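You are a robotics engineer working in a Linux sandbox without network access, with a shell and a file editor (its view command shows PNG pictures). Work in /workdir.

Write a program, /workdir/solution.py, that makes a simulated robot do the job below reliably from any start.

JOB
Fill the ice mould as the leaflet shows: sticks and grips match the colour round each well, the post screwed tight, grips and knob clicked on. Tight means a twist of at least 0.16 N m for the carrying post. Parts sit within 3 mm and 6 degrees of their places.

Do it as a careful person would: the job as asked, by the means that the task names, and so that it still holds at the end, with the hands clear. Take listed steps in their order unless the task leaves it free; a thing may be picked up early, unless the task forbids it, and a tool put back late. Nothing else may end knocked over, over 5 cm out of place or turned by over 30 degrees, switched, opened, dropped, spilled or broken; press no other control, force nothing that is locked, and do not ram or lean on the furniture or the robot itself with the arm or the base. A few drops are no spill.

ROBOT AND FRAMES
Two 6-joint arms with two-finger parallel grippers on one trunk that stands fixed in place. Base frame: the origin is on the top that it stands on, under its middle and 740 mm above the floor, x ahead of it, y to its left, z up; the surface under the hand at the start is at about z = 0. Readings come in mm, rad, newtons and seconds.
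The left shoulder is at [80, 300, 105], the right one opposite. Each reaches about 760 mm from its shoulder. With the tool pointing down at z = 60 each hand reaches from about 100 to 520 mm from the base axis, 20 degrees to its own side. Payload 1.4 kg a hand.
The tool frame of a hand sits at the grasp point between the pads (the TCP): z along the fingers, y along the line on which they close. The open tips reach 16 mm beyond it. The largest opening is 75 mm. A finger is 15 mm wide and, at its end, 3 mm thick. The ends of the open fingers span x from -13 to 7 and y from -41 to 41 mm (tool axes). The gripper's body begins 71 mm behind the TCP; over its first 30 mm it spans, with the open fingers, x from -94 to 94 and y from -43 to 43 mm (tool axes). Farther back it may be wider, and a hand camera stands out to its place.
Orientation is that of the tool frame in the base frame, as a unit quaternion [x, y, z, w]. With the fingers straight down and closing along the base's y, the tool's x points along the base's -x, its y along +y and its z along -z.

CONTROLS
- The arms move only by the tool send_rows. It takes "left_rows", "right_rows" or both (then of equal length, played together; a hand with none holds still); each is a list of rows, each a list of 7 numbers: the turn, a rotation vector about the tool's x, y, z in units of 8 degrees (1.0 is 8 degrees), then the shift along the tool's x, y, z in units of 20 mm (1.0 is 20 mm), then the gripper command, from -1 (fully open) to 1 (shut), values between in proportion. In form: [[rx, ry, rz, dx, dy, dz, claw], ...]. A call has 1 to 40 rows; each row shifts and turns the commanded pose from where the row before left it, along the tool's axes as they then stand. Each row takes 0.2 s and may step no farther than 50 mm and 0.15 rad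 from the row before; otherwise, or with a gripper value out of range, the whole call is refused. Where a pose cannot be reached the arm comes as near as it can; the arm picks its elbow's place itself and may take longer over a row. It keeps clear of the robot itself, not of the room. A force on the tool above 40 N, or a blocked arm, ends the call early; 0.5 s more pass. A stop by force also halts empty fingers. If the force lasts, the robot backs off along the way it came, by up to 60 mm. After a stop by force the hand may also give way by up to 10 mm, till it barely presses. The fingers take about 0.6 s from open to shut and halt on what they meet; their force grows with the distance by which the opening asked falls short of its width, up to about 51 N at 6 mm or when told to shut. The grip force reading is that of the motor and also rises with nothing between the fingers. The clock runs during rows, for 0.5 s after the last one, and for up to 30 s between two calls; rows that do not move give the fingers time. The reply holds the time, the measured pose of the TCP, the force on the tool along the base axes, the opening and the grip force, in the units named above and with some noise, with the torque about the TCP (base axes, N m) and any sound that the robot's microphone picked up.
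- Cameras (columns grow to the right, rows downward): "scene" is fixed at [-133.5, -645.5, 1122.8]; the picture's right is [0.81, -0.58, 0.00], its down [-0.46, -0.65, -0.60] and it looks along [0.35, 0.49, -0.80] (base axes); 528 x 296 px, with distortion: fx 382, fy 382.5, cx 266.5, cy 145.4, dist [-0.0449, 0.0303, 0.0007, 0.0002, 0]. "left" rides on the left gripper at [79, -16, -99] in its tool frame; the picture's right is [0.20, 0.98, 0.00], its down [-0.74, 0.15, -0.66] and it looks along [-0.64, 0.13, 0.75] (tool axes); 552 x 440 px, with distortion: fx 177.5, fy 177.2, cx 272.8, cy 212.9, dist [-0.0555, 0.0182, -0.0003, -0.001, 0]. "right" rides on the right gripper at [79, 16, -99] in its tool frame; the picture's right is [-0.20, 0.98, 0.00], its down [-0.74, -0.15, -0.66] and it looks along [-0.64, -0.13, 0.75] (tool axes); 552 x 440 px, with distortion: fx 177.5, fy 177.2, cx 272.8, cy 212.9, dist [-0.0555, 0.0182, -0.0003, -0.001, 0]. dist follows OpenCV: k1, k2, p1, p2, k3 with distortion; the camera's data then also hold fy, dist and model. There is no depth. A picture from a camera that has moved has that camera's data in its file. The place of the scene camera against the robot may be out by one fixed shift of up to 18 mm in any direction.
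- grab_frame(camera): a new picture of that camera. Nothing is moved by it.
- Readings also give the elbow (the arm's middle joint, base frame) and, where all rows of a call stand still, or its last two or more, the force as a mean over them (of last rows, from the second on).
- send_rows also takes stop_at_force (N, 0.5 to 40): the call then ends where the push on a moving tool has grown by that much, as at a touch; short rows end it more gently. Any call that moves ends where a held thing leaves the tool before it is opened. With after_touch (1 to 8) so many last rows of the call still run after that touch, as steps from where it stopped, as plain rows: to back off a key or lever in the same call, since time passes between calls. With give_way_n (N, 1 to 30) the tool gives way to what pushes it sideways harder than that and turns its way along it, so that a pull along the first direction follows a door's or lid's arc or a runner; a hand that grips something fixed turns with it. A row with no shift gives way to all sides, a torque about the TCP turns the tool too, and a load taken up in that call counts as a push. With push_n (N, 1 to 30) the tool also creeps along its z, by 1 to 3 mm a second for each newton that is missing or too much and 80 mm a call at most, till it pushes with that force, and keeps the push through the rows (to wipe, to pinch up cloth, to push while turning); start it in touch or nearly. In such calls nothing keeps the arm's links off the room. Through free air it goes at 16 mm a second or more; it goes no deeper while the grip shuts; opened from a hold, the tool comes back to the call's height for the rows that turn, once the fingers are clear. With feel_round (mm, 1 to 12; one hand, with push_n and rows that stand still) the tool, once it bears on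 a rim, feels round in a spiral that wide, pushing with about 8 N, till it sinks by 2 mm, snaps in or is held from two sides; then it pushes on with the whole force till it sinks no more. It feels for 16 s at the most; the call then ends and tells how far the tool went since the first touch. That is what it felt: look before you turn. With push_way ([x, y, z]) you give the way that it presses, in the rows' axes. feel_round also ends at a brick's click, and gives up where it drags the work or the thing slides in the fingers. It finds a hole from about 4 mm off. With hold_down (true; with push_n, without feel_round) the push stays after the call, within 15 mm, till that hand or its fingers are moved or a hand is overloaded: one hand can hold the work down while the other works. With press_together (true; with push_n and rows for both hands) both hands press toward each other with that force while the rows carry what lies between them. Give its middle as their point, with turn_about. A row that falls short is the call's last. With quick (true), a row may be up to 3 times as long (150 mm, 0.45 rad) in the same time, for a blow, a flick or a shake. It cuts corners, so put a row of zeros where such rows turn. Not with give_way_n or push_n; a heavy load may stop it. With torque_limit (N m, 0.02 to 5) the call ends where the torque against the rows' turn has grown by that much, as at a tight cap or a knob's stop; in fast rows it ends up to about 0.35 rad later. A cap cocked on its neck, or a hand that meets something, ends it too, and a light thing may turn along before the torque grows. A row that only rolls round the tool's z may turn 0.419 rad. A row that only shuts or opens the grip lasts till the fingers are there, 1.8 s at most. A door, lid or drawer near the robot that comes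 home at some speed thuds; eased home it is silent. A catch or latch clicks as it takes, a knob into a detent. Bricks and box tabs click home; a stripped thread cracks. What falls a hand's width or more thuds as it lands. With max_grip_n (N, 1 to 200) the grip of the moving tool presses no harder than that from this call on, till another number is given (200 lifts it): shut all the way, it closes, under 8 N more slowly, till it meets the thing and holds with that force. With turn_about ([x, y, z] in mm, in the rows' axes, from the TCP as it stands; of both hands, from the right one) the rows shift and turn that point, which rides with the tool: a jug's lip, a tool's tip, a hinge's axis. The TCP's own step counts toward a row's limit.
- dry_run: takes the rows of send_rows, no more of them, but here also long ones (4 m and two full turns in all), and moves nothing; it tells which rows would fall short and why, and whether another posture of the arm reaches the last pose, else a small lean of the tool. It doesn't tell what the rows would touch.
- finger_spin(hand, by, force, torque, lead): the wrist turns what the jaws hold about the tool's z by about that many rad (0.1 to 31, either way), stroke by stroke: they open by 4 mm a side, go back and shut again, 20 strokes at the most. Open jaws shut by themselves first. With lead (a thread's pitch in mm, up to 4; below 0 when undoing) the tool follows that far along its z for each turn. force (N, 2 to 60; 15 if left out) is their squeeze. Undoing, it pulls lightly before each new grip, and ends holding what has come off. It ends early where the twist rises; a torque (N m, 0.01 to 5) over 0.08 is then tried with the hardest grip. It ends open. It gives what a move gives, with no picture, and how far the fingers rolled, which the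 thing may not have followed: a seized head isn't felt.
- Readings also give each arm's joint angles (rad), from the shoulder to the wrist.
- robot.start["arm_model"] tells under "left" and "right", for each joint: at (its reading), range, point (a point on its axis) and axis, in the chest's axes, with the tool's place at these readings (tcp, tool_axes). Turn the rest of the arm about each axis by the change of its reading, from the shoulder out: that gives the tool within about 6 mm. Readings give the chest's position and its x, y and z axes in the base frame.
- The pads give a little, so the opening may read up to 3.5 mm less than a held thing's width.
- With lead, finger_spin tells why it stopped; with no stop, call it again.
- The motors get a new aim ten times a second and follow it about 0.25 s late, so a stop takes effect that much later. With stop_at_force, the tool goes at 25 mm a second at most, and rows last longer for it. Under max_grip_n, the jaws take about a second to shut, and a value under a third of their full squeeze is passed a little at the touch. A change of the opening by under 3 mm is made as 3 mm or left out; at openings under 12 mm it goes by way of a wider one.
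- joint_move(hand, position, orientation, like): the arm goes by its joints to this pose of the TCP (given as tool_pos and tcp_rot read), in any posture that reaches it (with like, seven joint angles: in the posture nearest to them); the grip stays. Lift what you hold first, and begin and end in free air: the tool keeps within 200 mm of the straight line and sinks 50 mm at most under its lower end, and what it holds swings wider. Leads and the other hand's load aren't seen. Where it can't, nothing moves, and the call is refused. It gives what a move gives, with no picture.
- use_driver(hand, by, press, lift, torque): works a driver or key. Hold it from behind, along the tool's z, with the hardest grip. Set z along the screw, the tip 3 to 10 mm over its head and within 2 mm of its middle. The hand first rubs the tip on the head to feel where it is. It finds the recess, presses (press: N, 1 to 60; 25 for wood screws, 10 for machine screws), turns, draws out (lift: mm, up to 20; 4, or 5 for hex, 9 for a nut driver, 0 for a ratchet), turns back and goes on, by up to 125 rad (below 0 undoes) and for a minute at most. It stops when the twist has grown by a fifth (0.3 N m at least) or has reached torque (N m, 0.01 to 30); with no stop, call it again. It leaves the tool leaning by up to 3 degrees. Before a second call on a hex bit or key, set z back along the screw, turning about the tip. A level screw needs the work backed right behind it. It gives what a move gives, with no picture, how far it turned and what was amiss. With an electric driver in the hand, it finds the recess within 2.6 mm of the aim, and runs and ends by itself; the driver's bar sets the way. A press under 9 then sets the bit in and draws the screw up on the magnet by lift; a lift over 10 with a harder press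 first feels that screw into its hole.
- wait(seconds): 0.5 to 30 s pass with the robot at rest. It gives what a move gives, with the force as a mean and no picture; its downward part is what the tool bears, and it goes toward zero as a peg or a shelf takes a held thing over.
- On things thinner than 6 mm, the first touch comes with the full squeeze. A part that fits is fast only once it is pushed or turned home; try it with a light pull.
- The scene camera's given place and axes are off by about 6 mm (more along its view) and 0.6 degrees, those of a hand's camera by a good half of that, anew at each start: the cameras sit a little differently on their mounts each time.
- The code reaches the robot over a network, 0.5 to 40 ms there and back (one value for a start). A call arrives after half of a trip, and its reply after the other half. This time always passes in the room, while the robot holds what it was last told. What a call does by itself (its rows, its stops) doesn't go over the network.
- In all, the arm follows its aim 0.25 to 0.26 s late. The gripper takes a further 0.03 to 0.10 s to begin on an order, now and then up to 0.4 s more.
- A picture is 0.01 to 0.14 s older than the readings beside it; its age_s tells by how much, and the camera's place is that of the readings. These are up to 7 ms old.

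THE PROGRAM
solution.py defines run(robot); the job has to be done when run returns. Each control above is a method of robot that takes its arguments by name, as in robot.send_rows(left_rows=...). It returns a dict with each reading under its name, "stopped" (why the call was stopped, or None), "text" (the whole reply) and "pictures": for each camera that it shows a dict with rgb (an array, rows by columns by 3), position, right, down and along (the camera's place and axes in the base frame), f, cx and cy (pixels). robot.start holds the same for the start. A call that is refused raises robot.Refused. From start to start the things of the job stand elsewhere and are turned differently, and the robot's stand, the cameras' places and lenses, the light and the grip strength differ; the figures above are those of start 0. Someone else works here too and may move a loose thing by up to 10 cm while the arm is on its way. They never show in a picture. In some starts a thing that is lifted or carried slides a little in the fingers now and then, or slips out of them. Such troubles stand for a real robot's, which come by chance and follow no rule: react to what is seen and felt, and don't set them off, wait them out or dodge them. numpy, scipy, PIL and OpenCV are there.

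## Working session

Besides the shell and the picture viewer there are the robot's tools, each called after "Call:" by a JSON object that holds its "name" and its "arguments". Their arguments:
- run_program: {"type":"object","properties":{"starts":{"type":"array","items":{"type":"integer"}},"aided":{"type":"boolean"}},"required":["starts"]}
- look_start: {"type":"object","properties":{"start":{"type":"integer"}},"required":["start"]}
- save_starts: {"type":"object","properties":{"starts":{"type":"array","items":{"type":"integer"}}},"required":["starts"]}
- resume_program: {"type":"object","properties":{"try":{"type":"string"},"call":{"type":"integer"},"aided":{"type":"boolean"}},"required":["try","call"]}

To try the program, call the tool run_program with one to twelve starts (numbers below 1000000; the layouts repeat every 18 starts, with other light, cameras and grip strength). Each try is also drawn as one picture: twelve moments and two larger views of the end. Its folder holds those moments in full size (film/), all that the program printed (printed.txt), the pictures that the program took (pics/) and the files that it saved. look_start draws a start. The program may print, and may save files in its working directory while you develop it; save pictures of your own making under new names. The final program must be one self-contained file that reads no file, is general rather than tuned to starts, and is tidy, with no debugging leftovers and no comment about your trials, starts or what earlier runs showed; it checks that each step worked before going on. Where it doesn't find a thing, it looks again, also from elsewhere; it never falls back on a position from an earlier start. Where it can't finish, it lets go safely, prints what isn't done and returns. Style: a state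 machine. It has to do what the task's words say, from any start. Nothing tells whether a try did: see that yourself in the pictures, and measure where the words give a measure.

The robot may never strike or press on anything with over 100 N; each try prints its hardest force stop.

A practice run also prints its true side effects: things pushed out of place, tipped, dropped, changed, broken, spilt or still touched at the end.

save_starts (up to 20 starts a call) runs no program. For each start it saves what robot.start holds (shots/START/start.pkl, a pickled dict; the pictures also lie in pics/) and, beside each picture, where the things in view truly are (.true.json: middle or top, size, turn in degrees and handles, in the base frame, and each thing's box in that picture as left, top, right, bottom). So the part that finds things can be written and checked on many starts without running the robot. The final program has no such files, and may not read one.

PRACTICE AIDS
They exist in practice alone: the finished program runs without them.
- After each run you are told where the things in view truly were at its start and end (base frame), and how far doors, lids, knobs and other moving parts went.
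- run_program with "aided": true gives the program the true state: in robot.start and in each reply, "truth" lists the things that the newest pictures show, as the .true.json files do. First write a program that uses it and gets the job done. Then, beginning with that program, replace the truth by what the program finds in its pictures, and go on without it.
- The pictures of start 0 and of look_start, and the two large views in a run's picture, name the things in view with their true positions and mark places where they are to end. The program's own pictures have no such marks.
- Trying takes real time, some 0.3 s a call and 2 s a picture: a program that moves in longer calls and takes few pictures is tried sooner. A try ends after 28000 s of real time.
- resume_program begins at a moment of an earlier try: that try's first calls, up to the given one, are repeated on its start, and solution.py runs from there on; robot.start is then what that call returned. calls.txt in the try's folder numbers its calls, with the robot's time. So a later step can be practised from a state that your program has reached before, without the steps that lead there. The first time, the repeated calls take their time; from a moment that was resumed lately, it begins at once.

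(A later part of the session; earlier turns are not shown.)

```bash
cd /workdir; cat src/e_arm.py src/f_plan.py
```

```text
# ---------------------------------------------------------------- arms

FRICTION = np.array([0.007, 0.027, 0.022, 0.025, 0.020, 0.015])        # a joint trails its command by this much
BACKLASH = np.array([0.0034, 0.0012, 0.0005, 0.0006, 0.0028, 0.0014])  # and its link trails the motor by this much
RUN_UP = 0.018                                                         # shorter steps stick and slip
STIFFNESS = np.array([80.0, 80, 80, 10, 10, 10]) * 1000                # N mm for each rad
FULL_GRIP = 200


class Arm:
    """One arm. Poses are true ones: the motors' readings corrected by a calibration."""

    def __init__(self, robot, side):
        self.robot, self.side, self.foot = robot, side, np.array([60.0, 300.0 * SIDE[side], 0.0])
        self.offsets, self.backlash, self.play = np.zeros(6), BACKLASH.copy(), np.zeros(6)
        self.base = Pose(np.zeros(3), np.eye(3))
        self.lag = {1: FRICTION.copy(), -1: FRICTION.copy()}
        self.opening, self.load, self.astray, self.sounds = FULL_GAP, None, False, ""
        self.read(robot.start)
        self.command = forward(side, self.q)
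        self.first_view = self.view = View(robot.start["pictures"][side])
        self.mount = self.given_mount = self.command.inverse() @ self.view.pose

    def read(self, reply):
        side = self.side
        q = np.delete(np.array(reply[side + "_joint angles"], float), 2)
        tool = forward(side, q).p
        slopes = jacobian(side, q, tool)[:3]
        self.q = q + slopes.T @ np.linalg.solve(slopes @ slopes.T + 200 ** 2 * np.eye(3), reply[side + "_tool_pos"] - tool)
        self.gap = reply[side + "_finger_gap"]
        self.force, self.torque = np.array(reply[side + "_contact_force"]), np.array(reply[side + "_torque"])
        self.sounds += str(reply.get("heard") or "")

    def at(self):
        """Where the links are, in terms of motor angles without backlash."""
        return self.q - self.backlash * self.play

    def pose(self, q=None):
        return self.base @ forward(self.side, (self.at() if q is None else q) + self.offsets)

    def joints(self, pose):
        q = inverse(self.side, self.base.inverse() @ pose)
        return None if q is None else q - self.offsets

    def bearing(self, point):
        return np.arctan2(point[1] - self.foot[1], point[0] - self.foot[0])

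    def shape(self):
        """Points all over the hand and its load, in the tool's frame."""
        hand = hand_points(self.side, max(self.gap, self.opening))
        return np.vstack([hand, self.load.surface()]) if self.load else hand

    def look(self):
        view = self.view = View(self.robot.grab_frame(camera=self.side)["pictures"][self.side])
        view.q, view.play, view.gap = self.q, self.play, self.gap
        view.pose = self.pose() @ self.mount
        view.free *= hand_mask(view, self.mount)
        return view

    def send(self, commands):
        """Plays joint commands, one a row."""
        rows, pose, q = [], self.command, inverse(self.side, self.command)
        for goal in commands:
            goal = np.clip(goal, JOINT_MIN - [0, 0, 0.06, 0, 0, 0], JOINT_MAX - 0.003)
            whole = pose.inverse() @ forward(self.side, goal)
            pieces = int(max(norm(whole.p) / 46, norm(rotvec(whole.R)) / 0.14)) + 1
            for piece in range(1, pieces + 1):
                after = forward(self.side, q + (goal - q) * piece / pieces)
                step = pose.inverse() @ after
                rows.append([*(np.degrees(rotvec(step.R)) / 8).tolist(), *(step.p / 20).tolist()])
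                pose = after
            q = goal
        self.astray = True
        for first in range(0, len(rows), 40):
            self.play_rows(rows[first:first + 40])
        self.command, self.astray = pose, False

    def play_rows(self, rows, **options):
        claw = float(1 - 2 * self.opening / FULL_GAP)
        reply = self.robot.send_rows(**{self.side + "_rows": [[*row, claw] for row in rows]}, **options)
        self.read(reply)
        if reply["stopped"] or "short by" in reply["text"]:
            self.astray = True
            raise Trouble("the %s arm was held up: %s" % (self.side, reply["stopped"] or "out of reach"))

    def ways(self, path):
        """Which way each joint has to be urged at each point of a path."""
        path = np.vstack([self.at(), path])
        ways = np.zeros((len(path) - 1, 6), int)
        for j in range(6):
            at, way = path[0, j], 0
            for k in range(1, len(path)):
                ahead = path[k:, j] - at
                far = np.flatnonzero(abs(ahead) > 0.0015)
                if len(far) and ahead[0] * ahead[far[0]] >= 0:
                    way = int(np.sign(ahead[far[0]]))
                if way * ahead[0] > 0:
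                    at = path[k, j]
                ways[k - 1, j] = way
        return ways

    def lead(self, q, force):
        """How far the joints' commands have to run ahead for the tool to push upward with a force."""
        return force * jacobian(self.side, q, forward(self.side, q).p)[2] / STIFFNESS

    def follow(self, path, free=True):
        """Moves through joint positions, one a row, leading each joint by its friction and backlash.

        A move through free air also updates what is known of the friction."""
        path, start = np.array(path), self.q
        ways = self.ways(path)
        motors = path + self.backlash * np.where(ways == 0, self.play, ways)
        commands = motors + np.where(ways > 0, self.lag[1], np.where(ways < 0, -self.lag[-1], (self.lag[1] - self.lag[-1]) / 2))
        if self.load:
            commands += [self.lead(q, WEIGHTS.get(self.load.kind, 0.0)) for q in path]
        self.send([*commands, commands[-1]])
        if free and abs(motors[-1] - self.q).max() > 0.05:
            self.astray = True
            raise Trouble("the %s arm didn't get to its place" % self.side)
        trail, play = np.vstack([start, motors]), self.play.copy()
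        for j, way in enumerate(ways[-1]):
            other = np.flatnonzero(ways[:, j] == -way) if way else []
            turn = other[-1] + 1 if len(other) else 0
            run = self.q[j] - trail[turn, j]
            play[j] = np.clip((-way if turn else play[j]) + run / self.backlash[j], -1, 1)
            if free and way * run > 0.012:
                lag = self.lag[way][j] + 0.35 * way * (motors[-1, j] - self.q[j])
                self.lag[way][j] = np.clip(lag, FRICTION[j] - 0.02, FRICTION[j] + 0.02)
        self.play = play

    def line(self, start, end, step=8.0):
        """Joint positions along a straight line between two poses."""
        count = int(max(norm(end.p - start.p), 280 * norm(rotvec(end.R @ start.R.T))) / step) + 1
        path = [self.joints(start.toward(end, share)) for share in np.arange(1, count + 1) / count]
        if min(map(joint_room, path)) < -0.01:
            raise Trouble("a pose is out of the %s arm's reach" % self.side)
        return path

    def paced(self, corners, speed=36.0, finish=3.0):
        """A joint position for each row along a joint path, easing off at both ends."""
        corners = np.vstack([self.at(), corners])
        tips = np.array([forward(self.side, q).p for q in corners])
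        lengths = np.maximum(norm(np.diff(tips, axis=0)), 280 * abs(np.diff(corners, axis=0)).max(1)) + 1e-3
        marks = np.r_[0, np.cumsum(lengths)]
        left, size, stops = marks[-1], finish, []
        while left > 0.3 * size or not stops:
            stops.append(left)
            left -= size
            size = min(speed, size * 1.8, max(0.6 * left, min(speed, 12.0)))
        return np.stack([np.interp(stops[::-1], marks, corners[:, j]) for j in range(6)], 1)

    def move(self, *poses, speed=36.0, finish=3.0, free=True):
        poses = [self.pose(), *poses]
        self.follow(self.paced([q for a, b in zip(poses, poses[1:]) for q in self.line(a, b)], speed, finish), free)

    def rise(self, height):
        """Goes straight up by this much, or as far as the arm can."""
        pose, path = self.pose(), []
        for lift in np.linspace(0, height, int(height / 6) + 2)[1:]:
            q = self.joints(pose.shifted(lift * UP))
            if joint_room(q) < min(0.03, joint_room(self.at())):
                break
            path.append(q)
        if path:
            self.follow(self.paced(path, finish=10.0), free=False)

    def run_up(self, pose, point):
        """Joint positions a little above a pose, from which every joint has a fair step to make."""
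        goal = self.joints(pose)
        steps = np.maximum(abs(self.line(pose, pose.shifted(8 * UP))[-1] - goal), RUN_UP)
        steps = steps * (2 * np.array(list(np.ndindex(*[2] * 6))) - 1)
        astray = sum(norm(steps @ jacobian(self.side, goal, p)[:3].T - 8 * UP) for p in (pose.p, pose(point)))
        return goal + steps[astray.argmin()]

    def arrive(self, pose, point):
        """Comes down to a pose so that a point of the tool is right over its place."""
        goal, above = self.line(pose, pose)[-1], self.run_up(pose, point)
        self.follow([*self.paced([*self.line(self.pose(), self.pose(above))[:-1], above], finish=12.0), above, goal])

    def press(self, q, forces):
        """Pushes straight down from joint positions with these forces, one a row."""
        leads = [self.lead(q, -force) for force in forces]
        self.send([q + lead + FRICTION * np.tanh(lead / 0.01) for lead in [*leads, leads[-1]]])

    def jaws(self, opening, force=FULL_GRIP):
        self.opening = opening
        self.play_rows([[0.0] * 6], max_grip_n=force)

    def holds(self):
        return self.load is not None and abs(self.gap - self.load.gripped_width()) < 6

    def resync(self):
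        """After a stop the robot's commanded pose is unknown; a move by the joints in free air sets it anew."""
        self.command = forward(self.side, self.q)
        self.rise(45)
        here = forward(self.side, self.q)
        self.astray = True
        self.read(self.robot.joint_move(hand=self.side, position=here.p.tolist(), like=np.insert(self.q, 2, 0).tolist(),
                                        orientation=Rotation.from_matrix(here.R).as_quat().tolist()))
        self.command, self.astray = here, False

    def calibrate(self, sightings, fingers):
        """Fits joint offsets, backlash, the base's tilt and the camera's mount to pictures of the block.

        sightings holds (view, the camera's pose in the block's frame). Gives the block and the worst misfit."""
        mount_error, information = fingers
        mount_root = np.linalg.cholesky(np.linalg.inv(np.linalg.inv(information) + np.diag([0.3] * 3 + [1e-6] * 3))).T
        first = Block.at(self.pose(sightings[0][0].q) @ self.mount @ sightings[0][1].inverse())
        guess = np.r_[np.zeros(6), BACKLASH, 0, -0.008, 0, mount_error, first.centre[:2], first.turn]
        spread = np.r_[1e-4, [0.05] * 5, [0.0008] * 6, 0.01, 0.01, 4]

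        def unpack(x):
            self.offsets, self.backlash = x[:6], np.maximum(x[6:12], 3e-4)
            self.base = Pose([0, 0, x[14]], np.eye(3)).turned([x[12], x[13], 0], self.foot)
            self.mount = remount(self.given_mount, x[15:21])
            return Block(*x[21:])

        def misfit(x):
            frame, errors = unpack(x).frame(), [(x - guess)[:15] / spread, mount_root @ (x - guess)[15:21]]
            for view, camera in sightings:
                seen = self.pose(view.q - x[6:12] * view.play) @ self.mount @ camera.inverse()
                errors += [(seen.p - frame.p) / 0.35, rotvec(seen.R @ frame.R.T) / 0.0013]
            return np.concatenate(errors)

        fit = least_squares(misfit, guess, x_scale=np.r_[spread, [1] * 3, [0.004] * 3, 5, 5, 0.02], loss="soft_l1", f_scale=2.5)
        return unpack(fit.x), 0.35 * norm(fit.fun[21:].reshape(-1, 6)[:, :3]).max()


# ---------------------------------------------------------------- keeping clear

TRANSIT_MARGIN = 22.0


class Obstacles:
    """Upright cylinders (x, y, radius, top) on the table."""

    def __init__(self, cylinders):
        self.cylinders = np.array(cylinders, float)

    def clearance(self, points):
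        low, high = points.min(0), points.max(0)
        x, y, radius, top = self.cylinders.T
        reach = radius + 30
        x, y, radius, top = self.cylinders[(x > low[0] - reach) & (x < high[0] + reach) & (y > low[1] - reach)
                                           & (y < high[1] + reach) & (top > low[2] - 30)].T
        aside, above = np.sqrt((points[:, :1] - x) ** 2 + (points[:, 1:2] - y) ** 2) - radius, points[:, 2:] - top
        apart = np.where((aside > 0) & (above > 0), np.sqrt(aside ** 2 + above ** 2), np.maximum(aside, above))
        return min(apart.min(initial=30.0), low[2] - TRAY_TOP)


def wall(point, heading, top):
    """A cylinder so wide that it fills all that lies beyond a point."""
    return [*(point[:2] + 1e5 * level(heading)[:2]), 1e5, top]


def route(arm, goal, obstacles):
    """Corners of a short joint path to the goal along which the hand and its load keep clear."""
    shape, ends = arm.shape(), np.array([arm.at(), goal])
    end_poses = [arm.pose(q) for q in ends]
    end_room = [obstacles.clearance(pose(shape)) for pose in end_poses]
    scale = np.array([400.0, 400, 350, 220, 200, 130])

    def free(q):
        pose = arm.pose(q)
        near_ends = [room - 1.5 + 0.15 * max(norm(pose.p - end.p) - 25, 0) for room, end in zip(end_room, end_poses)]
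        return obstacles.clearance(pose(shape)) >= min(TRANSIT_MARGIN, *near_ends)

    def open_between(a, b):
        count = int(norm((b - a) * scale) / 9) + 1
        return all(free(a + (b - a) * ((k * 0.618 + 0.5) % 1)) for k in range(count + count // 2))

    if open_between(*ends):
        return [goal]
    random = np.random.default_rng(0)
    raised = [arm.joints(pose.shifted(lift * UP)) for pose in end_poses for lift in (20, 45, 75, 110)]
    for count in (60, 200, 500):
        nodes = [*ends, *(q for q in raised if joint_room(q) > 0.05)]
        for _ in range(30 * count):
            if len(nodes) == count:
                break
            q = ends[0] + np.clip(random.uniform(-0.3, 1.3), 0, 1) * (ends[1] - ends[0])
            q = q + random.normal(size=6) * random.uniform(10, 50 + count / 6) / scale
            if joint_room(q) > 0.07 and free(q):
                nodes.append(q)
        nodes, checked = np.array(nodes), set()
        cost = norm((nodes[:, None] - nodes) * scale) + 40
        for _ in range(3 * count):
            length, before = dijkstra(cost, indices=0, return_predecessors=True)
            if length[1] > 1e5:
                break
            path = [1]
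            while path[-1]:
                path.append(before[path[-1]])
            for a, b in zip(path, path[1:]):
                if (a, b) not in checked and not open_between(nodes[a], nodes[b]):
                    cost[a, b] = cost[b, a] = 1e6
                    break
                checked.add((a, b))
            else:
                return list(nodes[path[-2::-1]])
    raise Trouble("no clear way for the %s arm" % arm.side)


# ---------------------------------------------------------------- choosing poses

BEST_STANCE = 19.0


def upright(load, foot, heading):
    """The tool pose that stands its load upright on a point."""
    across = unit(np.array([0.0, 1.0, 0.0]) - load.axis[1] * load.axis)
    R = rot_z(heading) @ np.array([np.cross(across, load.axis), across, load.axis])
    return Pose(foot - R @ load.foot, R)


def held(part, lean):
    """The part in the frame of a tool that has taken it with this lean."""
    axis = attitude(0.0, lean).T @ UP
    return Part(part.kind, part.colour, PAD - HANDLING[part.kind].grasp * axis, axis)


def best_stance(arm, load, foot, rise, obstacles, pressing=False):
    """The merit of the best heading at which the hand can stand a load on a point from above, and that heading."""
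    hand, best = hand_points(arm.side, HANDLING[load.kind].opening), (-np.inf, None)
    for turn in sorted(np.arange(-2.3, 2.31, 0.115), key=abs):
        if best[0] >= BEST_STANCE - 1.2 * abs(turn):
            break
        heading = arm.bearing(foot) + turn
        pose = upright(load, foot, heading)
        q = arm.joints(pose)
        if joint_room(q) < 0.035:
            continue
        lead = arm.lead(q, -30.0) if pressing else np.zeros(6)
        room = min(joint_room(q), joint_room(q + lead), joint_room(arm.joints(pose.shifted(rise * UP))))
        merit = 24 * min(room, 0.25) + 150 * min(room - 0.09, 0) - 1.2 * abs(turn) - 10 * norm(lead[3:])
        if room >= 0.035 and merit + 13 > best[0]:
            clearance = obstacles.clearance(pose(hand))
            merit += min(clearance, 13) + 2 * min(clearance - 6, 0)
            if clearance > 1.5 and merit > best[0]:
                best = (merit, heading)
    return best


def widest_sweep(arm, post, obstacles):
    """How the arm can turn the post farthest in one stroke: the angle, the post in the tool's frame, the headings."""
    hand, best = hand_points(arm.side, HANDLING["post"].opening), (0.0, None, None)
    for lean in np.arange(0.1, 0.9, 0.07):
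        load, run = held(post, lean), []
        for heading in arm.bearing(post.foot) + np.arange(2.4, -2.5, -0.1):
            pose = upright(load, post.foot, heading)
            fits = joint_room(arm.joints(pose)) > 0.08 and obstacles.clearance(pose(hand)) > 12
            run = run + [heading] if fits else []
            if len(run) > 5 and run[0] - run[-1] > best[0] + 0.05:
                if joint_room(arm.joints(upright(load, post.foot + (HOVER + 5) * UP, np.mean(run)))) > 0.07:
                    best = (run[0] - run[-1], load, run)
    return best


def viewpoint(arm, focus, spread, earlier, obstacles, random):
    """Joint positions from which the camera shows most of the table round a point, apart from the earlier views."""
    x, y = np.meshgrid(np.arange(110, 540, 30.0), np.arange(-600, 560, 30.0))
    cells = np.stack([x, y, np.full_like(x, TRAY_TOP)], -1).reshape(-1, 3)
    wanted = np.exp(-(norm(cells - focus) / spread) ** 2 / 2)
    for view in earlier:
        wanted *= 1 - 0.7 * shown_well(view, cells, view.pose)
    shape, best = arm.shape(), (0.0, None)
    for _ in range(400):
        place = random.uniform([150, focus[1] - 1.5 * spread, 110], [440, focus[1] + 1.5 * spread, 250])
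        pose = Pose(place, attitude(arm.bearing(place) + random.uniform(-1.0, 1.0), random.uniform(0.0, 0.5)))
        q, camera = arm.joints(pose), pose @ arm.mount
        if joint_room(q) < 0.12:
            continue
        gain = wanted @ shown_well(arm.view, cells, camera) / (1 + 0.08 * norm(q - arm.at()))
        gain *= np.prod([1 - np.exp(-(norm(camera.p - view.pose.p) / 60) ** 2) for view in earlier])
        if gain > best[0] and obstacles.clearance(pose(shape)) > 26:
            best = (gain, q)
    if best[1] is None:
        raise Trouble("the %s arm has no place to look from" % arm.side)
    return best[1]


def shown_well(view, cells, camera):
    """From 0 to 1, how well a camera at this pose shows things that stand on the cells."""
    toward = camera.p - cells
    inside = view.sees(view.pixels(cells, camera)) & view.sees(view.pixels(cells + 60 * UP, camera))
    return inside * (toward[:, 2] > 0.66 * norm(toward)) * np.minimum(240 / norm(toward), 1)


def calibration_poses(arm, block, done, count, obstacles, random):
    """Joint positions, as unlike each other and the done ones as can be, from which the rings are in view."""
    shape, found = arm.shape(), []
    rings = np.vstack([block.well(np.arange(6)) + aside for aside in 22 * level(np.arange(4) * np.pi / 2)])
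    for _ in range(6000):
        pose = Pose(block.centre + random.uniform([-130, -130, 50], [70, 130, 170]),
                    attitude(arm.bearing(block.centre) + random.uniform(-1.1, 1.1), random.uniform(0, 0.65)))
        camera = pose @ arm.mount
        toward = camera.p - block.centre
        if norm(toward) > 260 or toward[2] < 0.6 * norm(toward) or joint_room(arm.joints(pose)) < 0.1:
            continue
        if arm.view.sees(arm.view.pixels(rings, camera)).mean() > 0.9 and obstacles.clearance(pose(shape)) > 26:
            found.append(arm.joints(pose))
        if len(found) == 200:
            break
    if len(found) < count:
        raise Trouble("the %s arm can't get the block in view" % arm.side)
    found, chosen = np.array(found), [arm.at(), *done]
    for _ in range(count):
        chosen.append(found[norm((found[:, None] - np.array(chosen)) * [1, 2, 2, 1.5, 1.5, 0.7]).min(1).argmax()])
    chosen, tour = chosen[-count:], [arm.at()]
    while chosen:
        tour.append(chosen.pop(int(np.argmin([norm(q - tour[-1]) for q in chosen]))))
    return tour[1:]
```

```bash
cd /workdir; cat src/g_table.py src/z_dev.py; cat mk.sh
```

```text
# ---------------------------------------------------------------- what is where

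Site = namedtuple("Site", "kind well")   # the well is None for the block's middle
POST = Site("post", None)
SITES = [POST, *(Site(kind, k) for kind in ("tube", "stick", "grip") for k in range(6)), Site("knob", None)]
TRAY_SIDE = {"post": "right", "tube": "left", "stick": "left", "grip": "right", "knob": "right"}
PARKED = {side: Pose([210, 470 * s, 220], attitude(0.85 * s, 0.3)) for side, s in SIDE.items()}


def in_block(site, height):
    """A point on a site's axis, in the block's frame."""
    return height * UP + (0 if site.well is None else WELL_CIRCLE * level(site.well * np.pi / 3))


class Table:
    """What is known of the things on the table."""

    def __init__(self):
        self.block, self.votes = None, np.zeros((6, 3))
        self.loose, self.vacated, self.seen, self.filled = [], [], [], []

    def colour(self, site):
        return COLOURS[self.votes[site.well].argmax()] if site.kind in ("stick", "grip") else None

    def seated(self, site):
        """The part that belongs on a site, in the block's frame."""
        return Part(site.kind, self.colour(site), in_block(site, HANDLING[site.kind].seat))

    def solids(self, without=None):
        return [*(part for part in self.loose if part is not without),
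                *(self.seated(site).moved(self.block.frame()) for site in self.filled)]

    def next_sites(self):
        """The empty sites of the first step that isn't finished."""
        empty = [site for site in SITES if site not in self.filled]
        return [site for site in empty if site.kind == empty[0].kind]

    def missing(self, load=None):
        """How many parts of each kind and colour are needed but not found."""
        needed = Counter((site.kind, self.colour(site)) for site in SITES if site not in self.filled)
        return needed - Counter((part.kind, part.colour) for part in [*self.loose, load] if part)

    def obstacles(self, arm, without=None, site=None):
        """All that an arm has to keep clear of; with a site, apart from what lies right under the fingers there."""
        other = SIDE[arm.side] * -1
        unseen = max([TRAY_TOP + SHAPES[kind][-1][2] for kind, _ in self.missing(arm.load)], default=0)
        cylinders = [[*arm.foot[:2], 65, 220], [60, 300 * other, 75, 500], [210, 470 * other, 140, 500],
                     wall(np.array([55, 0]), np.pi, 600)]
        if self.block is None:
            return Obstacles([*cylinders, wall(np.zeros(2), 0.0, unseen)])
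        centre = self.block.centre
        spread = np.array([centre + BLOCK_RADIUS * level(heading) for heading in (0.0, np.pi / 2, -np.pi / 2)]
                          + [foot + [15, 0, 0] for foot in self.seen])
        low, high = spread.min(0), spread.max(0)
        cylinders += [wall(high + 25, 0.0, 60), wall(high + 60, 0.0, 600)]
        cylinders += [wall(high + 70, np.pi / 2, 100), wall(low - 70, -np.pi / 2, 100)]
        cylinders += [wall(centre + 125 * level(heading), heading, unseen) for heading in np.pi / 2 * np.arange(1, 4)]
        cylinders += [[*centre[:2], BLOCK_RADIUS + 1, BLOCK_TOP - (12 if site else 0)], [*centre[:2], 5, BLOCK_TOP + 15]]
        for part in self.solids(without):
            if not site or norm((part.foot - self.block.frame()(in_block(site, 0)))[:2]) > 5:
                cylinders += part.cylinders()
        return Obstacles(cylinders)

    def find_block(self, view):
        """The block's frame from a search of the whole picture, with the wells numbered as before; or None."""
        seated = [self.seated(site) for site in self.filled]
        frame = find_block(view, seated, self.block.turn if self.block else 0.0)
        if frame is None:
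            return None
        votes = ring_colours(view, frame, [part.moved(frame) for part in seated])
        steps = max((0, 1, -1), key=lambda k: (np.roll(votes, -k, 0) * self.votes).sum())
        return frame @ Pose(np.zeros(3), rot_z(steps * np.pi / 3))

    def refit(self, view, part, aside=4.0, reaches=(7, 5, 3, 2)):
        return Fit(view, part, standing(aside, 1.0), self.solids(part), COLLAR.get(part.kind, -1), reaches)

    def drop_gone(self, view, parts):
        """Forgets those of the parts that the picture shows to be no longer in their places, and gives them."""
        fits = [(part, self.refit(view, part)) for part in parts if steep(view, part.foot)]
        gone = [part for part, fit in fits if fit.shown > 0.7 and fit.agreed < 0.3]
        self.loose = [part for part in self.loose if part not in gone]
        return gone

    def search(self, views, kinds):
        for (kind, colour), count in sorted(self.missing().items(), key=lambda item: item[0][1] is None):
            if kind in kinds:
                found = search_parts(views, kind, colour, count, self.solids(), self.block)
                self.loose += found
                self.seen += [part.foot for part in found]

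    def take(self, part):
        self.loose.remove(part)
        if part.kind not in COLLAR:
            self.vacated.append(part.foot)

    def free_spots(self):
        """Flat places on the trays where something has stood."""
        return [spot for spot in self.vacated if all(norm((spot - part.foot)[:2]) > part.radius + 28 for part in self.loose)]


# ---------------------------------------------------------------- choosing the next move

# A part is taken by an arm with the tool at a pose, and brought to a site or else stood on a spot of a tray.
Move = namedtuple("Move", "merit side part grasp site spot", defaults=(None,) * 5)
NO_MOVE = Move(-np.inf)
GOOD_MOVE, FAIR_MOVE = 11.0, 0.0
LEANS = np.arange(0.03, 0.85, 0.07)


def placing_stance(table, arm, load, site, spot):
    if site is None:
        return best_stance(arm, load, spot, HOVER, table.obstacles(arm))
    handling = HANDLING[site.kind]
    foot = table.block.frame()(in_block(site, handling.release))
    return best_stance(arm, load, foot, max(handling.entry + 20 - handling.release, HOVER), table.obstacles(arm, site=site),
                       pressing=site.kind in ("grip", "knob"))


def best_move(table, arm, parts, site, spot, liked_lean):
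    """The best way for one arm to bring one of the parts to a site or spot; nearer parts are tried first."""
    best, placing = NO_MOVE, {}
    for part in sorted(parts, key=lambda part: norm(part.foot - arm.foot)):
        obstacles = table.obstacles(arm, without=part)
        for lean in sorted(LEANS, key=lambda lean: abs(lean - liked_lean)):
            load, cost = held(part, lean), 8 * abs(lean - liked_lean)
            if best.merit > BEST_STANCE - 2 - cost:
                break
            if lean not in placing:
                placing[lean] = placing_stance(table, arm, load, site, spot)[0]
            if placing[lean] - cost > best.merit:
                merit, heading = best_stance(arm, load, part.foot, HOVER, obstacles)
                if min(merit, placing[lean]) - cost > best.merit:
                    best = Move(min(merit, placing[lean]) - cost, arm.side, part, upright(load, part.foot, heading), site, spot)
        if best.merit >= min(GOOD_MOVE, max(placing.values()) - 3):
            break
    return best


def next_move(table, arms, liked_lean):
    """Fills the farthest empty site first; where no arm reaches both part and site, one hands it on to the other."""
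    sites = table.next_sites()
    near = arms[TRAY_SIDE[sites[0].kind]]
    far = next(arm for arm in arms.values() if arm is not near)
    site = max(sites, key=lambda site: norm(table.block.frame()(in_block(site, 0)) - near.foot))
    parts = [part for part in table.loose if (part.kind, part.colour) == (site.kind, table.colour(site))]
    best = best_move(table, near, parts, site, None, liked_lean)
    if best.merit < GOOD_MOVE - 4:
        best = max(best, best_move(table, far, parts, site, None, liked_lean), key=lambda move: move.merit)
    if best.merit >= FAIR_MOVE:
        return best
    for giver, taker in ((near, far), (far, near)):
        for spot in sorted(table.free_spots(), key=lambda spot: max(norm(spot - giver.foot), norm(spot - taker.foot)))[:3]:
            if best_move(table, taker, [Part(site.kind, table.colour(site), spot)], site, None, liked_lean).merit > FAIR_MOVE + 2:
                relay = best_move(table, giver, parts, None, spot, liked_lean)
                if relay.merit > FAIR_MOVE:
                    return relay
    if best.side is None:
        raise Trouble("no arm can bring the %s to its place" % table.seated(site))
    return best



# ---- dev only
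import pickle as _pickle, time as _time
np.set_printoptions(precision=2,suppress=True,linewidth=200)
class _Rec:
    def __init__(s,robot):
        s._r=robot;s.start=robot.start;s.Refused=robot.Refused;s.f=open('rec.pkl','wb');s.n=0;s.dt=[];_pickle.dump(('start',{},robot.start),s.f);s.truth=robot.start.get('truth')
    def note(s,tag,**kw): _pickle.dump(('note',tag,kw),s.f);s.f.flush()
    def __getattr__(s,name):
        fn=getattr(s._r,name)
        def call(**kw):
            t=_time.time();r=fn(**kw);s.dt.append((name,_time.time()-t,r.get('time')));s.n+=1;_pickle.dump((name,kw,r),s.f);s.f.flush()
            if r.get('truth'): s.truth=r['truth']
            ex=[l for l in r.get('text','').split('\n') if l and not l.startswith(('left_','right_','chest','time','taken')) and 'joints allow' not in l]
            if ex or r.get('stopped'): print('   #%d %s:'%(s.n,name),r.get('stopped'),ex)
            return r
        return call
_run=run
def run(robot):
    import sys,traceback
    t=_time.time();rec=_Rec(robot);out=sys.stdout;sys.stdout=open('log.txt','w',buffering=1)
    try: _run(rec)
    except Exception: traceback.print_exc(file=sys.stdout)
    finally:
        sys.stdout=out;print(open('log.txt').read()[-300:])
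        print({k:(sum(1 for d in rec.dt if d[0]==k),round(sum(d[1] for d in rec.dt if d[0]==k))) for k in {d[0] for d in rec.dt}},'first',round(rec.dt[0][1]))
        print('real %.0f s, cpu %.0f s, %d calls'%(_time.time()-t,_time.process_time(),rec.n))
#!/bin/bash
# mk.sh eN.py : library + experiment + dev recorder ; mk.sh dev : whole program + recorder ; mk.sh final
cd /workdir
cat src/[a-s]_*.py > lib.py
case "$1" in
 final) cat lib.py src/t_task.py > solution.py;;
 dev) cat lib.py src/t_task.py src/z_dev.py > solution.py;;
 *) cat lib.py "$@" src/z_dev.py > solution.py;;
esac
python3 -m py_compile solution.py
```

```bash
cd /workdir; cat src/t_task.py
```

```text
# ---------------------------------------------------------------- the job

SIGHTINGS = 8             # pictures of the block that calibrate an arm
CLUTCH_GRIP = 12          # N: slips on the post before its thread can come to harm
TIGHT_TWIST = 0.25        # N m beyond the joints' friction; 0.16 are asked for
CLICK_FORCES = (20, 27, 33, 39)
NUDGES = [np.zeros(3), np.zeros(3), *(1.5 * level(np.arange(5) * 2.5))]
MOST_TROUBLES = 25


class State(Enum):
    START = auto()
    CHOOSE = auto()
    CALIBRATE = auto()
    LINK = auto()
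    LOCATE = auto()
    SURVEY = auto()
    PICK = auto()
    CARRY = auto()
    ALIGN = auto()
    LOWER = auto()
    CLICK = auto()
    RELEASE = auto()
    CHECK = auto()
    SET_DOWN = auto()
    SCREW = auto()
    RECOVER = auto()
    FINISH = auto()


class Job:
    """The state machine: each state is a method that gives the next state."""

    def __init__(self, robot):
        self.robot, self.table, self.random = robot, Table(), np.random.default_rng(0)
        self.arms = {side: Arm(robot, side) for side in SIDE}
        self.arm, self.blocks, self.linked, self.tight = self.arms["left"], {}, False, False
        self.move, self.heading, self.frame, self.attempts = NO_MOVE, 0.0, None, 0
        self.block_lost, self.lost_at, self.searches = False, None, 0
        self.troubles, self.unclicked = 0, []

    def run(self, state=State.START):
        while state:
            try:
                state = getattr(self, state.name.lower())()
            except (Trouble, self.robot.Refused) as trouble:
                print("%s: %s" % (state.name, trouble))
                self.troubles += 1
                state = State.RECOVER if self.troubles < MOST_TROUBLES else State.FINISH

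    # ---- helpers

    def travel(self, goal):
        """Moves the working arm round all obstacles to a pose or to joint positions."""
        arm = self.arm
        goal = arm.line(goal, goal)[-1] if isinstance(goal, Pose) else goal
        arm.follow(arm.paced(route(arm, goal, self.table.obstacles(arm))))

    def use(self, side):
        """Parks the working arm if the other one is to work."""
        if side != self.arm.side:
            self.travel(PARKED[self.arm.side])
            self.arm = self.arms[side]
        return self.arm

    def look_round(self, focus, spread, earlier):
        self.travel(viewpoint(self.arm, focus, spread, earlier, self.table.obstacles(self.arm), self.random))
        return self.arm.look()

    def sight_load(self, view):
        arm = self.arm
        if not arm.holds():
            raise Trouble("the %s has left the fingers" % arm.load)
        load = fit_load(view, arm.pose(), arm.load)
        if load is None:
            raise Trouble("the %s can't be made out in the hand" % arm.load)
        arm.load = load

    def sight(self):
        """Finds the held part and the block in a new picture."""
        arm, table = self.arm, self.table
        view, solids = arm.look(), table.solids()
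        if arm.load:
            self.sight_load(view)
            solids.append(arm.load.moved(arm.pose()))
        self.frame = fit_rings(view, table.block, solids, 3.0, 0.008)
        if self.frame is None:
            self.block_lost = True
            raise Trouble("the block isn't where it was")
        table.block = Block.at(self.frame)
        return view

    def aim(self, height):
        """The tool pose that holds the load at this height over its site."""
        foot = self.frame(in_block(self.move.site, height) + NUDGES[self.attempts % len(NUDGES)])
        return upright(self.arm.load, foot, self.heading)

    def load_offset(self):
        """Where the load's foot is against its site, at the height of the block's top."""
        return self.frame.inverse()(self.arm.pose()(self.arm.load.foot)) - in_block(self.move.site, 0)

    def try_again(self, why):
        self.attempts += 1
        self.arm.rise(HANDLING[self.arm.load.kind].entry + 14 - self.load_offset()[2])
        if self.attempts % len(NUDGES) == 0:
            raise Trouble("the %s %s" % (self.arm.load, why))
        return State.ALIGN

    def swing(self, load, foot, heading, free=True):
        """Turns the hand about the upright through a point, to a heading."""
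        headings = np.linspace(self.heading, heading, int(abs(heading - self.heading) / 0.13) + 2)[1:]
        path = [self.arm.joints(upright(load, foot, heading)) for heading in headings]
        if min(map(joint_room, path)) < 0:
            raise Trouble("the %s arm can't turn so far" % self.arm.side)
        self.arm.follow(path, free)
        self.heading = heading

    # ---- states

    def start(self):
        for side, arm in self.arms.items():
            arm.move(Pose(arm.pose().p + 40 * UP, attitude(0.0, 0.25)), Pose([340, 310 * SIDE[side], 200], attitude(0.0, 0.43)),
                     *([PARKED[side]] if arm is not self.arm else []))
        return State.CHOOSE

    def choose(self):
        table = self.table
        if self.block_lost:
            return State.LOCATE
        if self.arm.load:
            return State.CARRY
        for side in SIDE:
            if side not in self.blocks:
                self.use(side)
                return State.CALIBRATE
            if len(self.blocks) == 2 and not self.linked:
                return State.LINK
            if any(TRAY_SIDE[kind] == side for kind, _ in table.missing()) and (self.linked or self.searches < 2):
                return State.SURVEY
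        if POST in table.filled and not self.tight:
            return State.SCREW
        if not table.next_sites():
            return State.FINISH
        self.move, self.attempts = next_move(table, self.arms, (0.38, 0.24, 0.52)[self.troubles % 3]), 0
        self.use(self.move.side)
        return State.PICK

    def calibrate(self):
        """Looks at the block from many poses, which shows how the arm and its camera truly stand."""
        arm, table, s = self.arm, self.table, SIDE[self.arm.side]
        self.travel(Pose([290, 150 * s - 50, 190], attitude(-0.8 * s, 0.35)))
        views, sightings, tour = [arm.first_view], [], []
        for _ in range(3 * SIGHTINGS):
            view = arm.look()
            views.append(view)
            frame = fit_rings(view, table.block, [], 10, 0.04, (10, 7, 4, 2.5, 2)) if sightings else None
            if frame is None:
                frame, sightings, tour = table.find_block(view), [], []
            if frame is None:
                self.travel(viewpoint(arm, np.array([330, -30, 0]), 150, views[1:], table.obstacles(arm), self.random))
                continue
            table.votes += ring_colours(view, frame, [])
            sightings.append((view, frame.inverse() @ view.pose))
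            fingers = fit_fingers(views, arm.given_mount)
            table.block, misfit = arm.calibrate(sightings, fingers)
            while misfit > 1.5 and len(sightings) > 2:   # the block has been moved since the first of them
                del sightings[0]
                table.block, misfit = arm.calibrate(sightings, fingers)
            if len(sightings) == SIGHTINGS:
                self.blocks[arm.side] = table.block
                return State.CHOOSE
            tour = tour or calibration_poses(arm, table.block, [view.q for view, _ in sightings], SIGHTINGS - len(sightings),
                                             table.obstacles(arm), self.random)
            self.travel(tour.pop(0))
        raise Trouble("the block can't be found")

    def link(self):
        """Shifts the right arm's frame onto the left one's, so that both see the block in one place."""
        left, right = self.blocks["left"], self.blocks["right"]
        if norm(left.centre - right.centre) > 30:
            self.use("left")
            self.locate()
            left = self.table.block
        self.arms["right"].base = left.frame() @ right.frame().inverse() @ self.arms["right"].base
        self.table.block, self.linked = left, True
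        return State.CHOOSE

    def locate(self):
        """Finds the block after it has been moved."""
        table, views = self.table, []
        for count in range(5):
            views.append(self.look_round(table.block.centre, 70 + 20 * count, views))
            frame = table.find_block(views[-1])
            if frame is not None:
                table.block, self.block_lost = Block.at(frame), False
                return State.CHOOSE
        raise Trouble("the block can't be found")

    def survey(self):
        """Looks for the missing parts: first where they were or on their tray's side, then all over the table."""
        table, views = self.table, []
        side = min((TRAY_SIDE[kind] for kind, _ in table.missing()))
        kinds = [kind for kind in TRAY_SIDE if TRAY_SIDE[kind] == side]
        focus, spread = table.block.centre + [-10, 260 * SIDE[side], 0], 120
        if self.lost_at is not None:
            focus, spread = self.lost_at * [1, 1, 0], 80
        elif self.linked and self.searches % 2:
            side, focus = "right" if side == "left" else "left", table.block.centre - [0, 150 * SIDE[side], 0]
        self.use(self.arm.side if norm(focus - self.arm.foot) < 430 and self.lost_at is not None else side)
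        self.lost_at, self.searches = None, self.searches + 1
        for count in range(5):
            views.append(self.look_round(focus, spread * 1.2 ** count, views))
            table.drop_gone(views[-1], table.loose)
            if count:
                table.search(views, kinds)
                if not any(kind in kinds for kind, _ in table.missing()):
                    self.searches = 0
                    return State.CHOOSE
        raise Trouble("not found: " + ", ".join(str(Part(*which, np.zeros(3))) for which in table.missing()))

    def pick(self):
        arm, table, part, grasp = self.arm, self.table, self.move.part, self.move.grasp
        arm.opening = HANDLING[part.kind].opening
        self.travel(grasp.shifted(HOVER * UP))
        view = arm.look()
        fit = table.refit(view, part)
        gone = table.drop_gone(view, [other for other in table.loose if 0 < norm(other.foot - part.foot) < 150])
        if fit.agreed < 0.45:
            table.loose.remove(part)
            gone.append(part)
        if gone:
            self.lost_at = gone[-1].foot
            raise Trouble("the %s isn't where it was" % gone[-1])
        for _ in range(3):
            grasp, part.foot = grasp.shifted(fit.part.foot - part.foot), fit.part.foot
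            arm.move(grasp.shifted(18 * UP), grasp)
            fit = table.refit(arm.look(), part, 2.0, (5, 3, 2))
            if norm((arm.pose()(PAD) - grasp(PAD) - (fit.part.foot - part.foot)) * [0.8, 0.8, 1]) < 3.2:
                break
        table.take(part)
        arm.jaws(0)
        arm.load = fit.part.moved(arm.pose().inverse())
        arm.load.foot[1] -= (arm.load.foot + HANDLING[part.kind].grasp * arm.load.axis)[1]   # the jaws centre it
        if not arm.holds():
            raise Trouble("the fingers missed the %s" % part)
        arm.rise(HOVER)
        self.sight_load(arm.look())
        return State.CARRY

    def carry(self):
        arm, table, site = self.arm, self.table, self.move.site
        _, self.heading = placing_stance(table, arm, arm.load, site, self.move.spot)
        if site is None or self.heading is None:
            return State.SET_DOWN
        self.travel(upright(arm.load, table.block.frame()(in_block(site, HANDLING[site.kind].entry + 20)), self.heading))
        return State.ALIGN

    def align(self):
        """Brings the load's foot just over its site, by eye."""
        arm = self.arm
        for count in range(6):
            before = arm.load
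            self.sight()
            if norm(arm.load.foot - before.foot) > 4:   # it has slid, so the hand may need another heading
                return State.CARRY
            goal = self.aim(HANDLING[arm.load.kind].entry + 6)
            if count and norm((arm.pose()(arm.load.foot) - goal(arm.load.foot))[:2]) < 1.1 + 0.2 * count:
                return State.LOWER
            arm.arrive(goal, arm.load.foot)
        raise Trouble("the %s can't be brought over its place" % arm.load)

    def lower(self):
        arm, kind = self.arm, self.arm.load.kind
        handling = HANDLING[kind]
        if kind == "stick":   # a long way down: first only a little, lest it be pressed hard on the rim
            arm.move(self.aim(handling.inside - 6), speed=10, finish=6, free=False)
            if self.load_offset()[2] > handling.inside:
                return self.try_again("doesn't go in")
        arm.move(self.aim(handling.release), speed=10, finish=5, free=False)
        if kind == "post":   # a turn lets it slide down the stud
            foot = self.frame(in_block(POST, -2))
            turned = max(self.heading + np.array([-0.9, 0.9, -0.5, 0.5]), key=lambda heading: min(
                0.1, joint_room(arm.joints(upright(arm.load, foot + 45 * UP, heading))),
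                joint_room(arm.joints(upright(arm.load, foot, heading)))))
            self.swing(arm.load, foot, turned, free=False)
        if kind not in ("tube", "stick"):
            self.sight()
        offset = self.load_offset()
        if offset[2] > handling.inside or norm(offset[:2]) > 8:
            return self.try_again("doesn't go on")
        return State.CLICK if kind in ("grip", "knob") else State.RELEASE

    def click(self):
        """Pushes the load home, harder and harder till it is heard to snap."""
        arm, q, pushed = self.arm, self.arm.at(), 0
        arm.sounds = ""
        for force in CLICK_FORCES:
            arm.press(q, np.linspace(pushed, force, int((force - pushed) / 6) + 2)[1:])
            pushed, clicked = force, "snap" in arm.sounds or "click" in arm.sounds
            if clicked or norm(arm.force) > 31:
                break
        arm.press(q, [pushed / 2, 0])
        if not clicked and self.attempts < 4:
            return self.try_again("doesn't click")
        if not clicked:
            self.unclicked.append(self.move.site)
        return State.RELEASE

    def release(self):
        arm = self.arm
        arm.load = None
        self.table.filled.append(self.move.site)
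        arm.jaws(HANDLING[self.move.site.kind].opening)
        arm.rise(HOVER + 5)
        return State.CHECK

    def check(self):
        """Makes sure that the part has stayed in its place."""
        table, site = self.table, self.move.site
        view, part = self.sight(), table.seated(site)
        part = part.moved(self.frame)
        others = [other for other in table.solids() if norm((other.foot - part.foot)[:2]) > 5]
        fit = Fit(view, part, standing(1.5, 3.0), others, HIDDEN.get(site.kind, -1))
        if fit.shown > 0.3 and fit.agreed < 0.2:
            table.filled.remove(site)
            self.lost_at = fit.part.foot
            raise Trouble("the %s isn't in its place" % part)
        return State.CHOOSE

    def set_down(self):
        """Stands the load on a free spot of a tray, to be taken again."""
        arm, table, load = self.arm, self.table, self.arm.load
        spots = [self.move.spot] if self.move.site is None else [*table.free_spots(), self.move.part.foot]
        (_, heading), spot = max(((placing_stance(table, arm, load, None, spot), spot) for spot in spots),
                                 key=lambda choice: choice[0][0])
        if heading is None:
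            raise Trouble("there is no place to put the %s down" % load)
        pose = upright(load, spot, heading)
        self.travel(pose.shifted(30 * UP))
        self.sight_load(arm.look())
        pose = upright(arm.load, spot, heading)
        arm.move(pose.shifted(14 * UP), pose.shifted(-4 * UP), speed=12, free=False)
        table.loose.append(Part(load.kind, load.colour, [*arm.pose()(arm.load.foot)[:2], spot[2]]))
        arm.load = None
        arm.jaws(HANDLING[load.kind].opening)
        arm.rise(HOVER + 5)
        return State.CHOOSE

    def screw(self):
        """Runs the post down stroke by stroke with a grip that slips when it is home, then tightens it."""
        table, opening = self.table, HANDLING["post"].opening
        post = Part("post", None, table.block.centre + 2 * UP)
        sweeps = {side: widest_sweep(arm, post, table.obstacles(arm, site=POST)) for side, arm in self.arms.items()}
        side = max(sweeps, key=lambda side: sweeps[side][0] * (1.15 if side == self.arm.side else 1))
        sweep, load, headings = sweeps[side]
        if not sweep:
            raise Trouble("no arm can turn the post")
        arm, middle = self.use(side), np.mean(headings)
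        arm.opening, self.heading = opening, middle
        self.travel(upright(load, post.foot + (HOVER + 5) * UP, middle))
        self.sight()
        foot = self.frame(2 * UP)
        arm.move(upright(load, foot + 30 * UP, middle), upright(load, foot, middle))
        self.swing(load, foot, middle - 0.2)
        friction, turned = arm.torque[2], 0.0
        while not self.tight:
            if turned > 50:
                raise Trouble("the post doesn't get tight")
            self.swing(load, foot, headings[0])
            arm.jaws(0, CLUTCH_GRIP)
            if abs(arm.gap - post.gripped_width()) > 6:
                raise Trouble("the fingers missed the post")
            self.swing(load, foot - 4 * UP, headings[-1], free=False)
            turned, home = turned + sweep, arm.torque[2] - friction > 0.1
            arm.jaws(opening)
            if home or turned > 32:
                self.tight = self.tighten(load, foot, middle)
        self.swing(load, foot, middle)
        arm.rise(HOVER + 5)
        return State.CHOOSE

    def tighten(self, load, foot, middle):
        """Turns the post on in small steps with the full grip; tells whether the twist has come up."""
        arm = self.arm
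        self.swing(load, foot, middle + 0.35)
        self.swing(load, foot, middle + 0.2)
        friction, twist = arm.torque[2], 0.0
        arm.jaws(0)
        while twist < TIGHT_TWIST and self.heading > middle - 0.25:
            self.swing(load, foot - 5 * UP, self.heading - 0.03, free=False)
            twist = arm.torque[2] - friction
        arm.jaws(HANDLING["post"].opening)
        return twist >= TIGHT_TWIST

    def recover(self):
        """Gets the hand free and up after any trouble."""
        arm = self.arm
        if arm.load and not arm.holds():
            self.lost_at, arm.load = arm.pose().p, None
        if not arm.load and arm.opening == 0 and arm.gap > 5:
            arm.jaws(min(arm.gap + 16, FULL_GAP))
        if arm.astray:
            arm.resync()
        else:
            arm.rise(45)
        if not arm.load and arm.opening == 0:
            arm.jaws(40)
        return State.CHOOSE

    def finish(self):
        """Lets go of everything, takes the hands away, and tells what isn't done."""
        for step in (self.let_go, lambda: self.travel(PARKED[self.arm.side])):
            try:
                step()
            except (Trouble, self.robot.Refused) as trouble:
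                print("FINISH: %s" % trouble)
        undone = ["the %s isn't on" % self.table.seated(site) for site in SITES if site not in self.table.filled]
        undone += ["the %s wasn't heard to click" % self.table.seated(site) for site in self.unclicked]
        undone += [] if self.tight else ["the post isn't tight"]
        print("Not done: " + "; ".join(undone) if undone else "The mould is filled.")

    def let_go(self):
        if self.arm.astray or self.arm.opening == 0:
            self.recover()
        if self.arm.load:
            self.set_down()


def run(robot):
    Job(robot).run()
```

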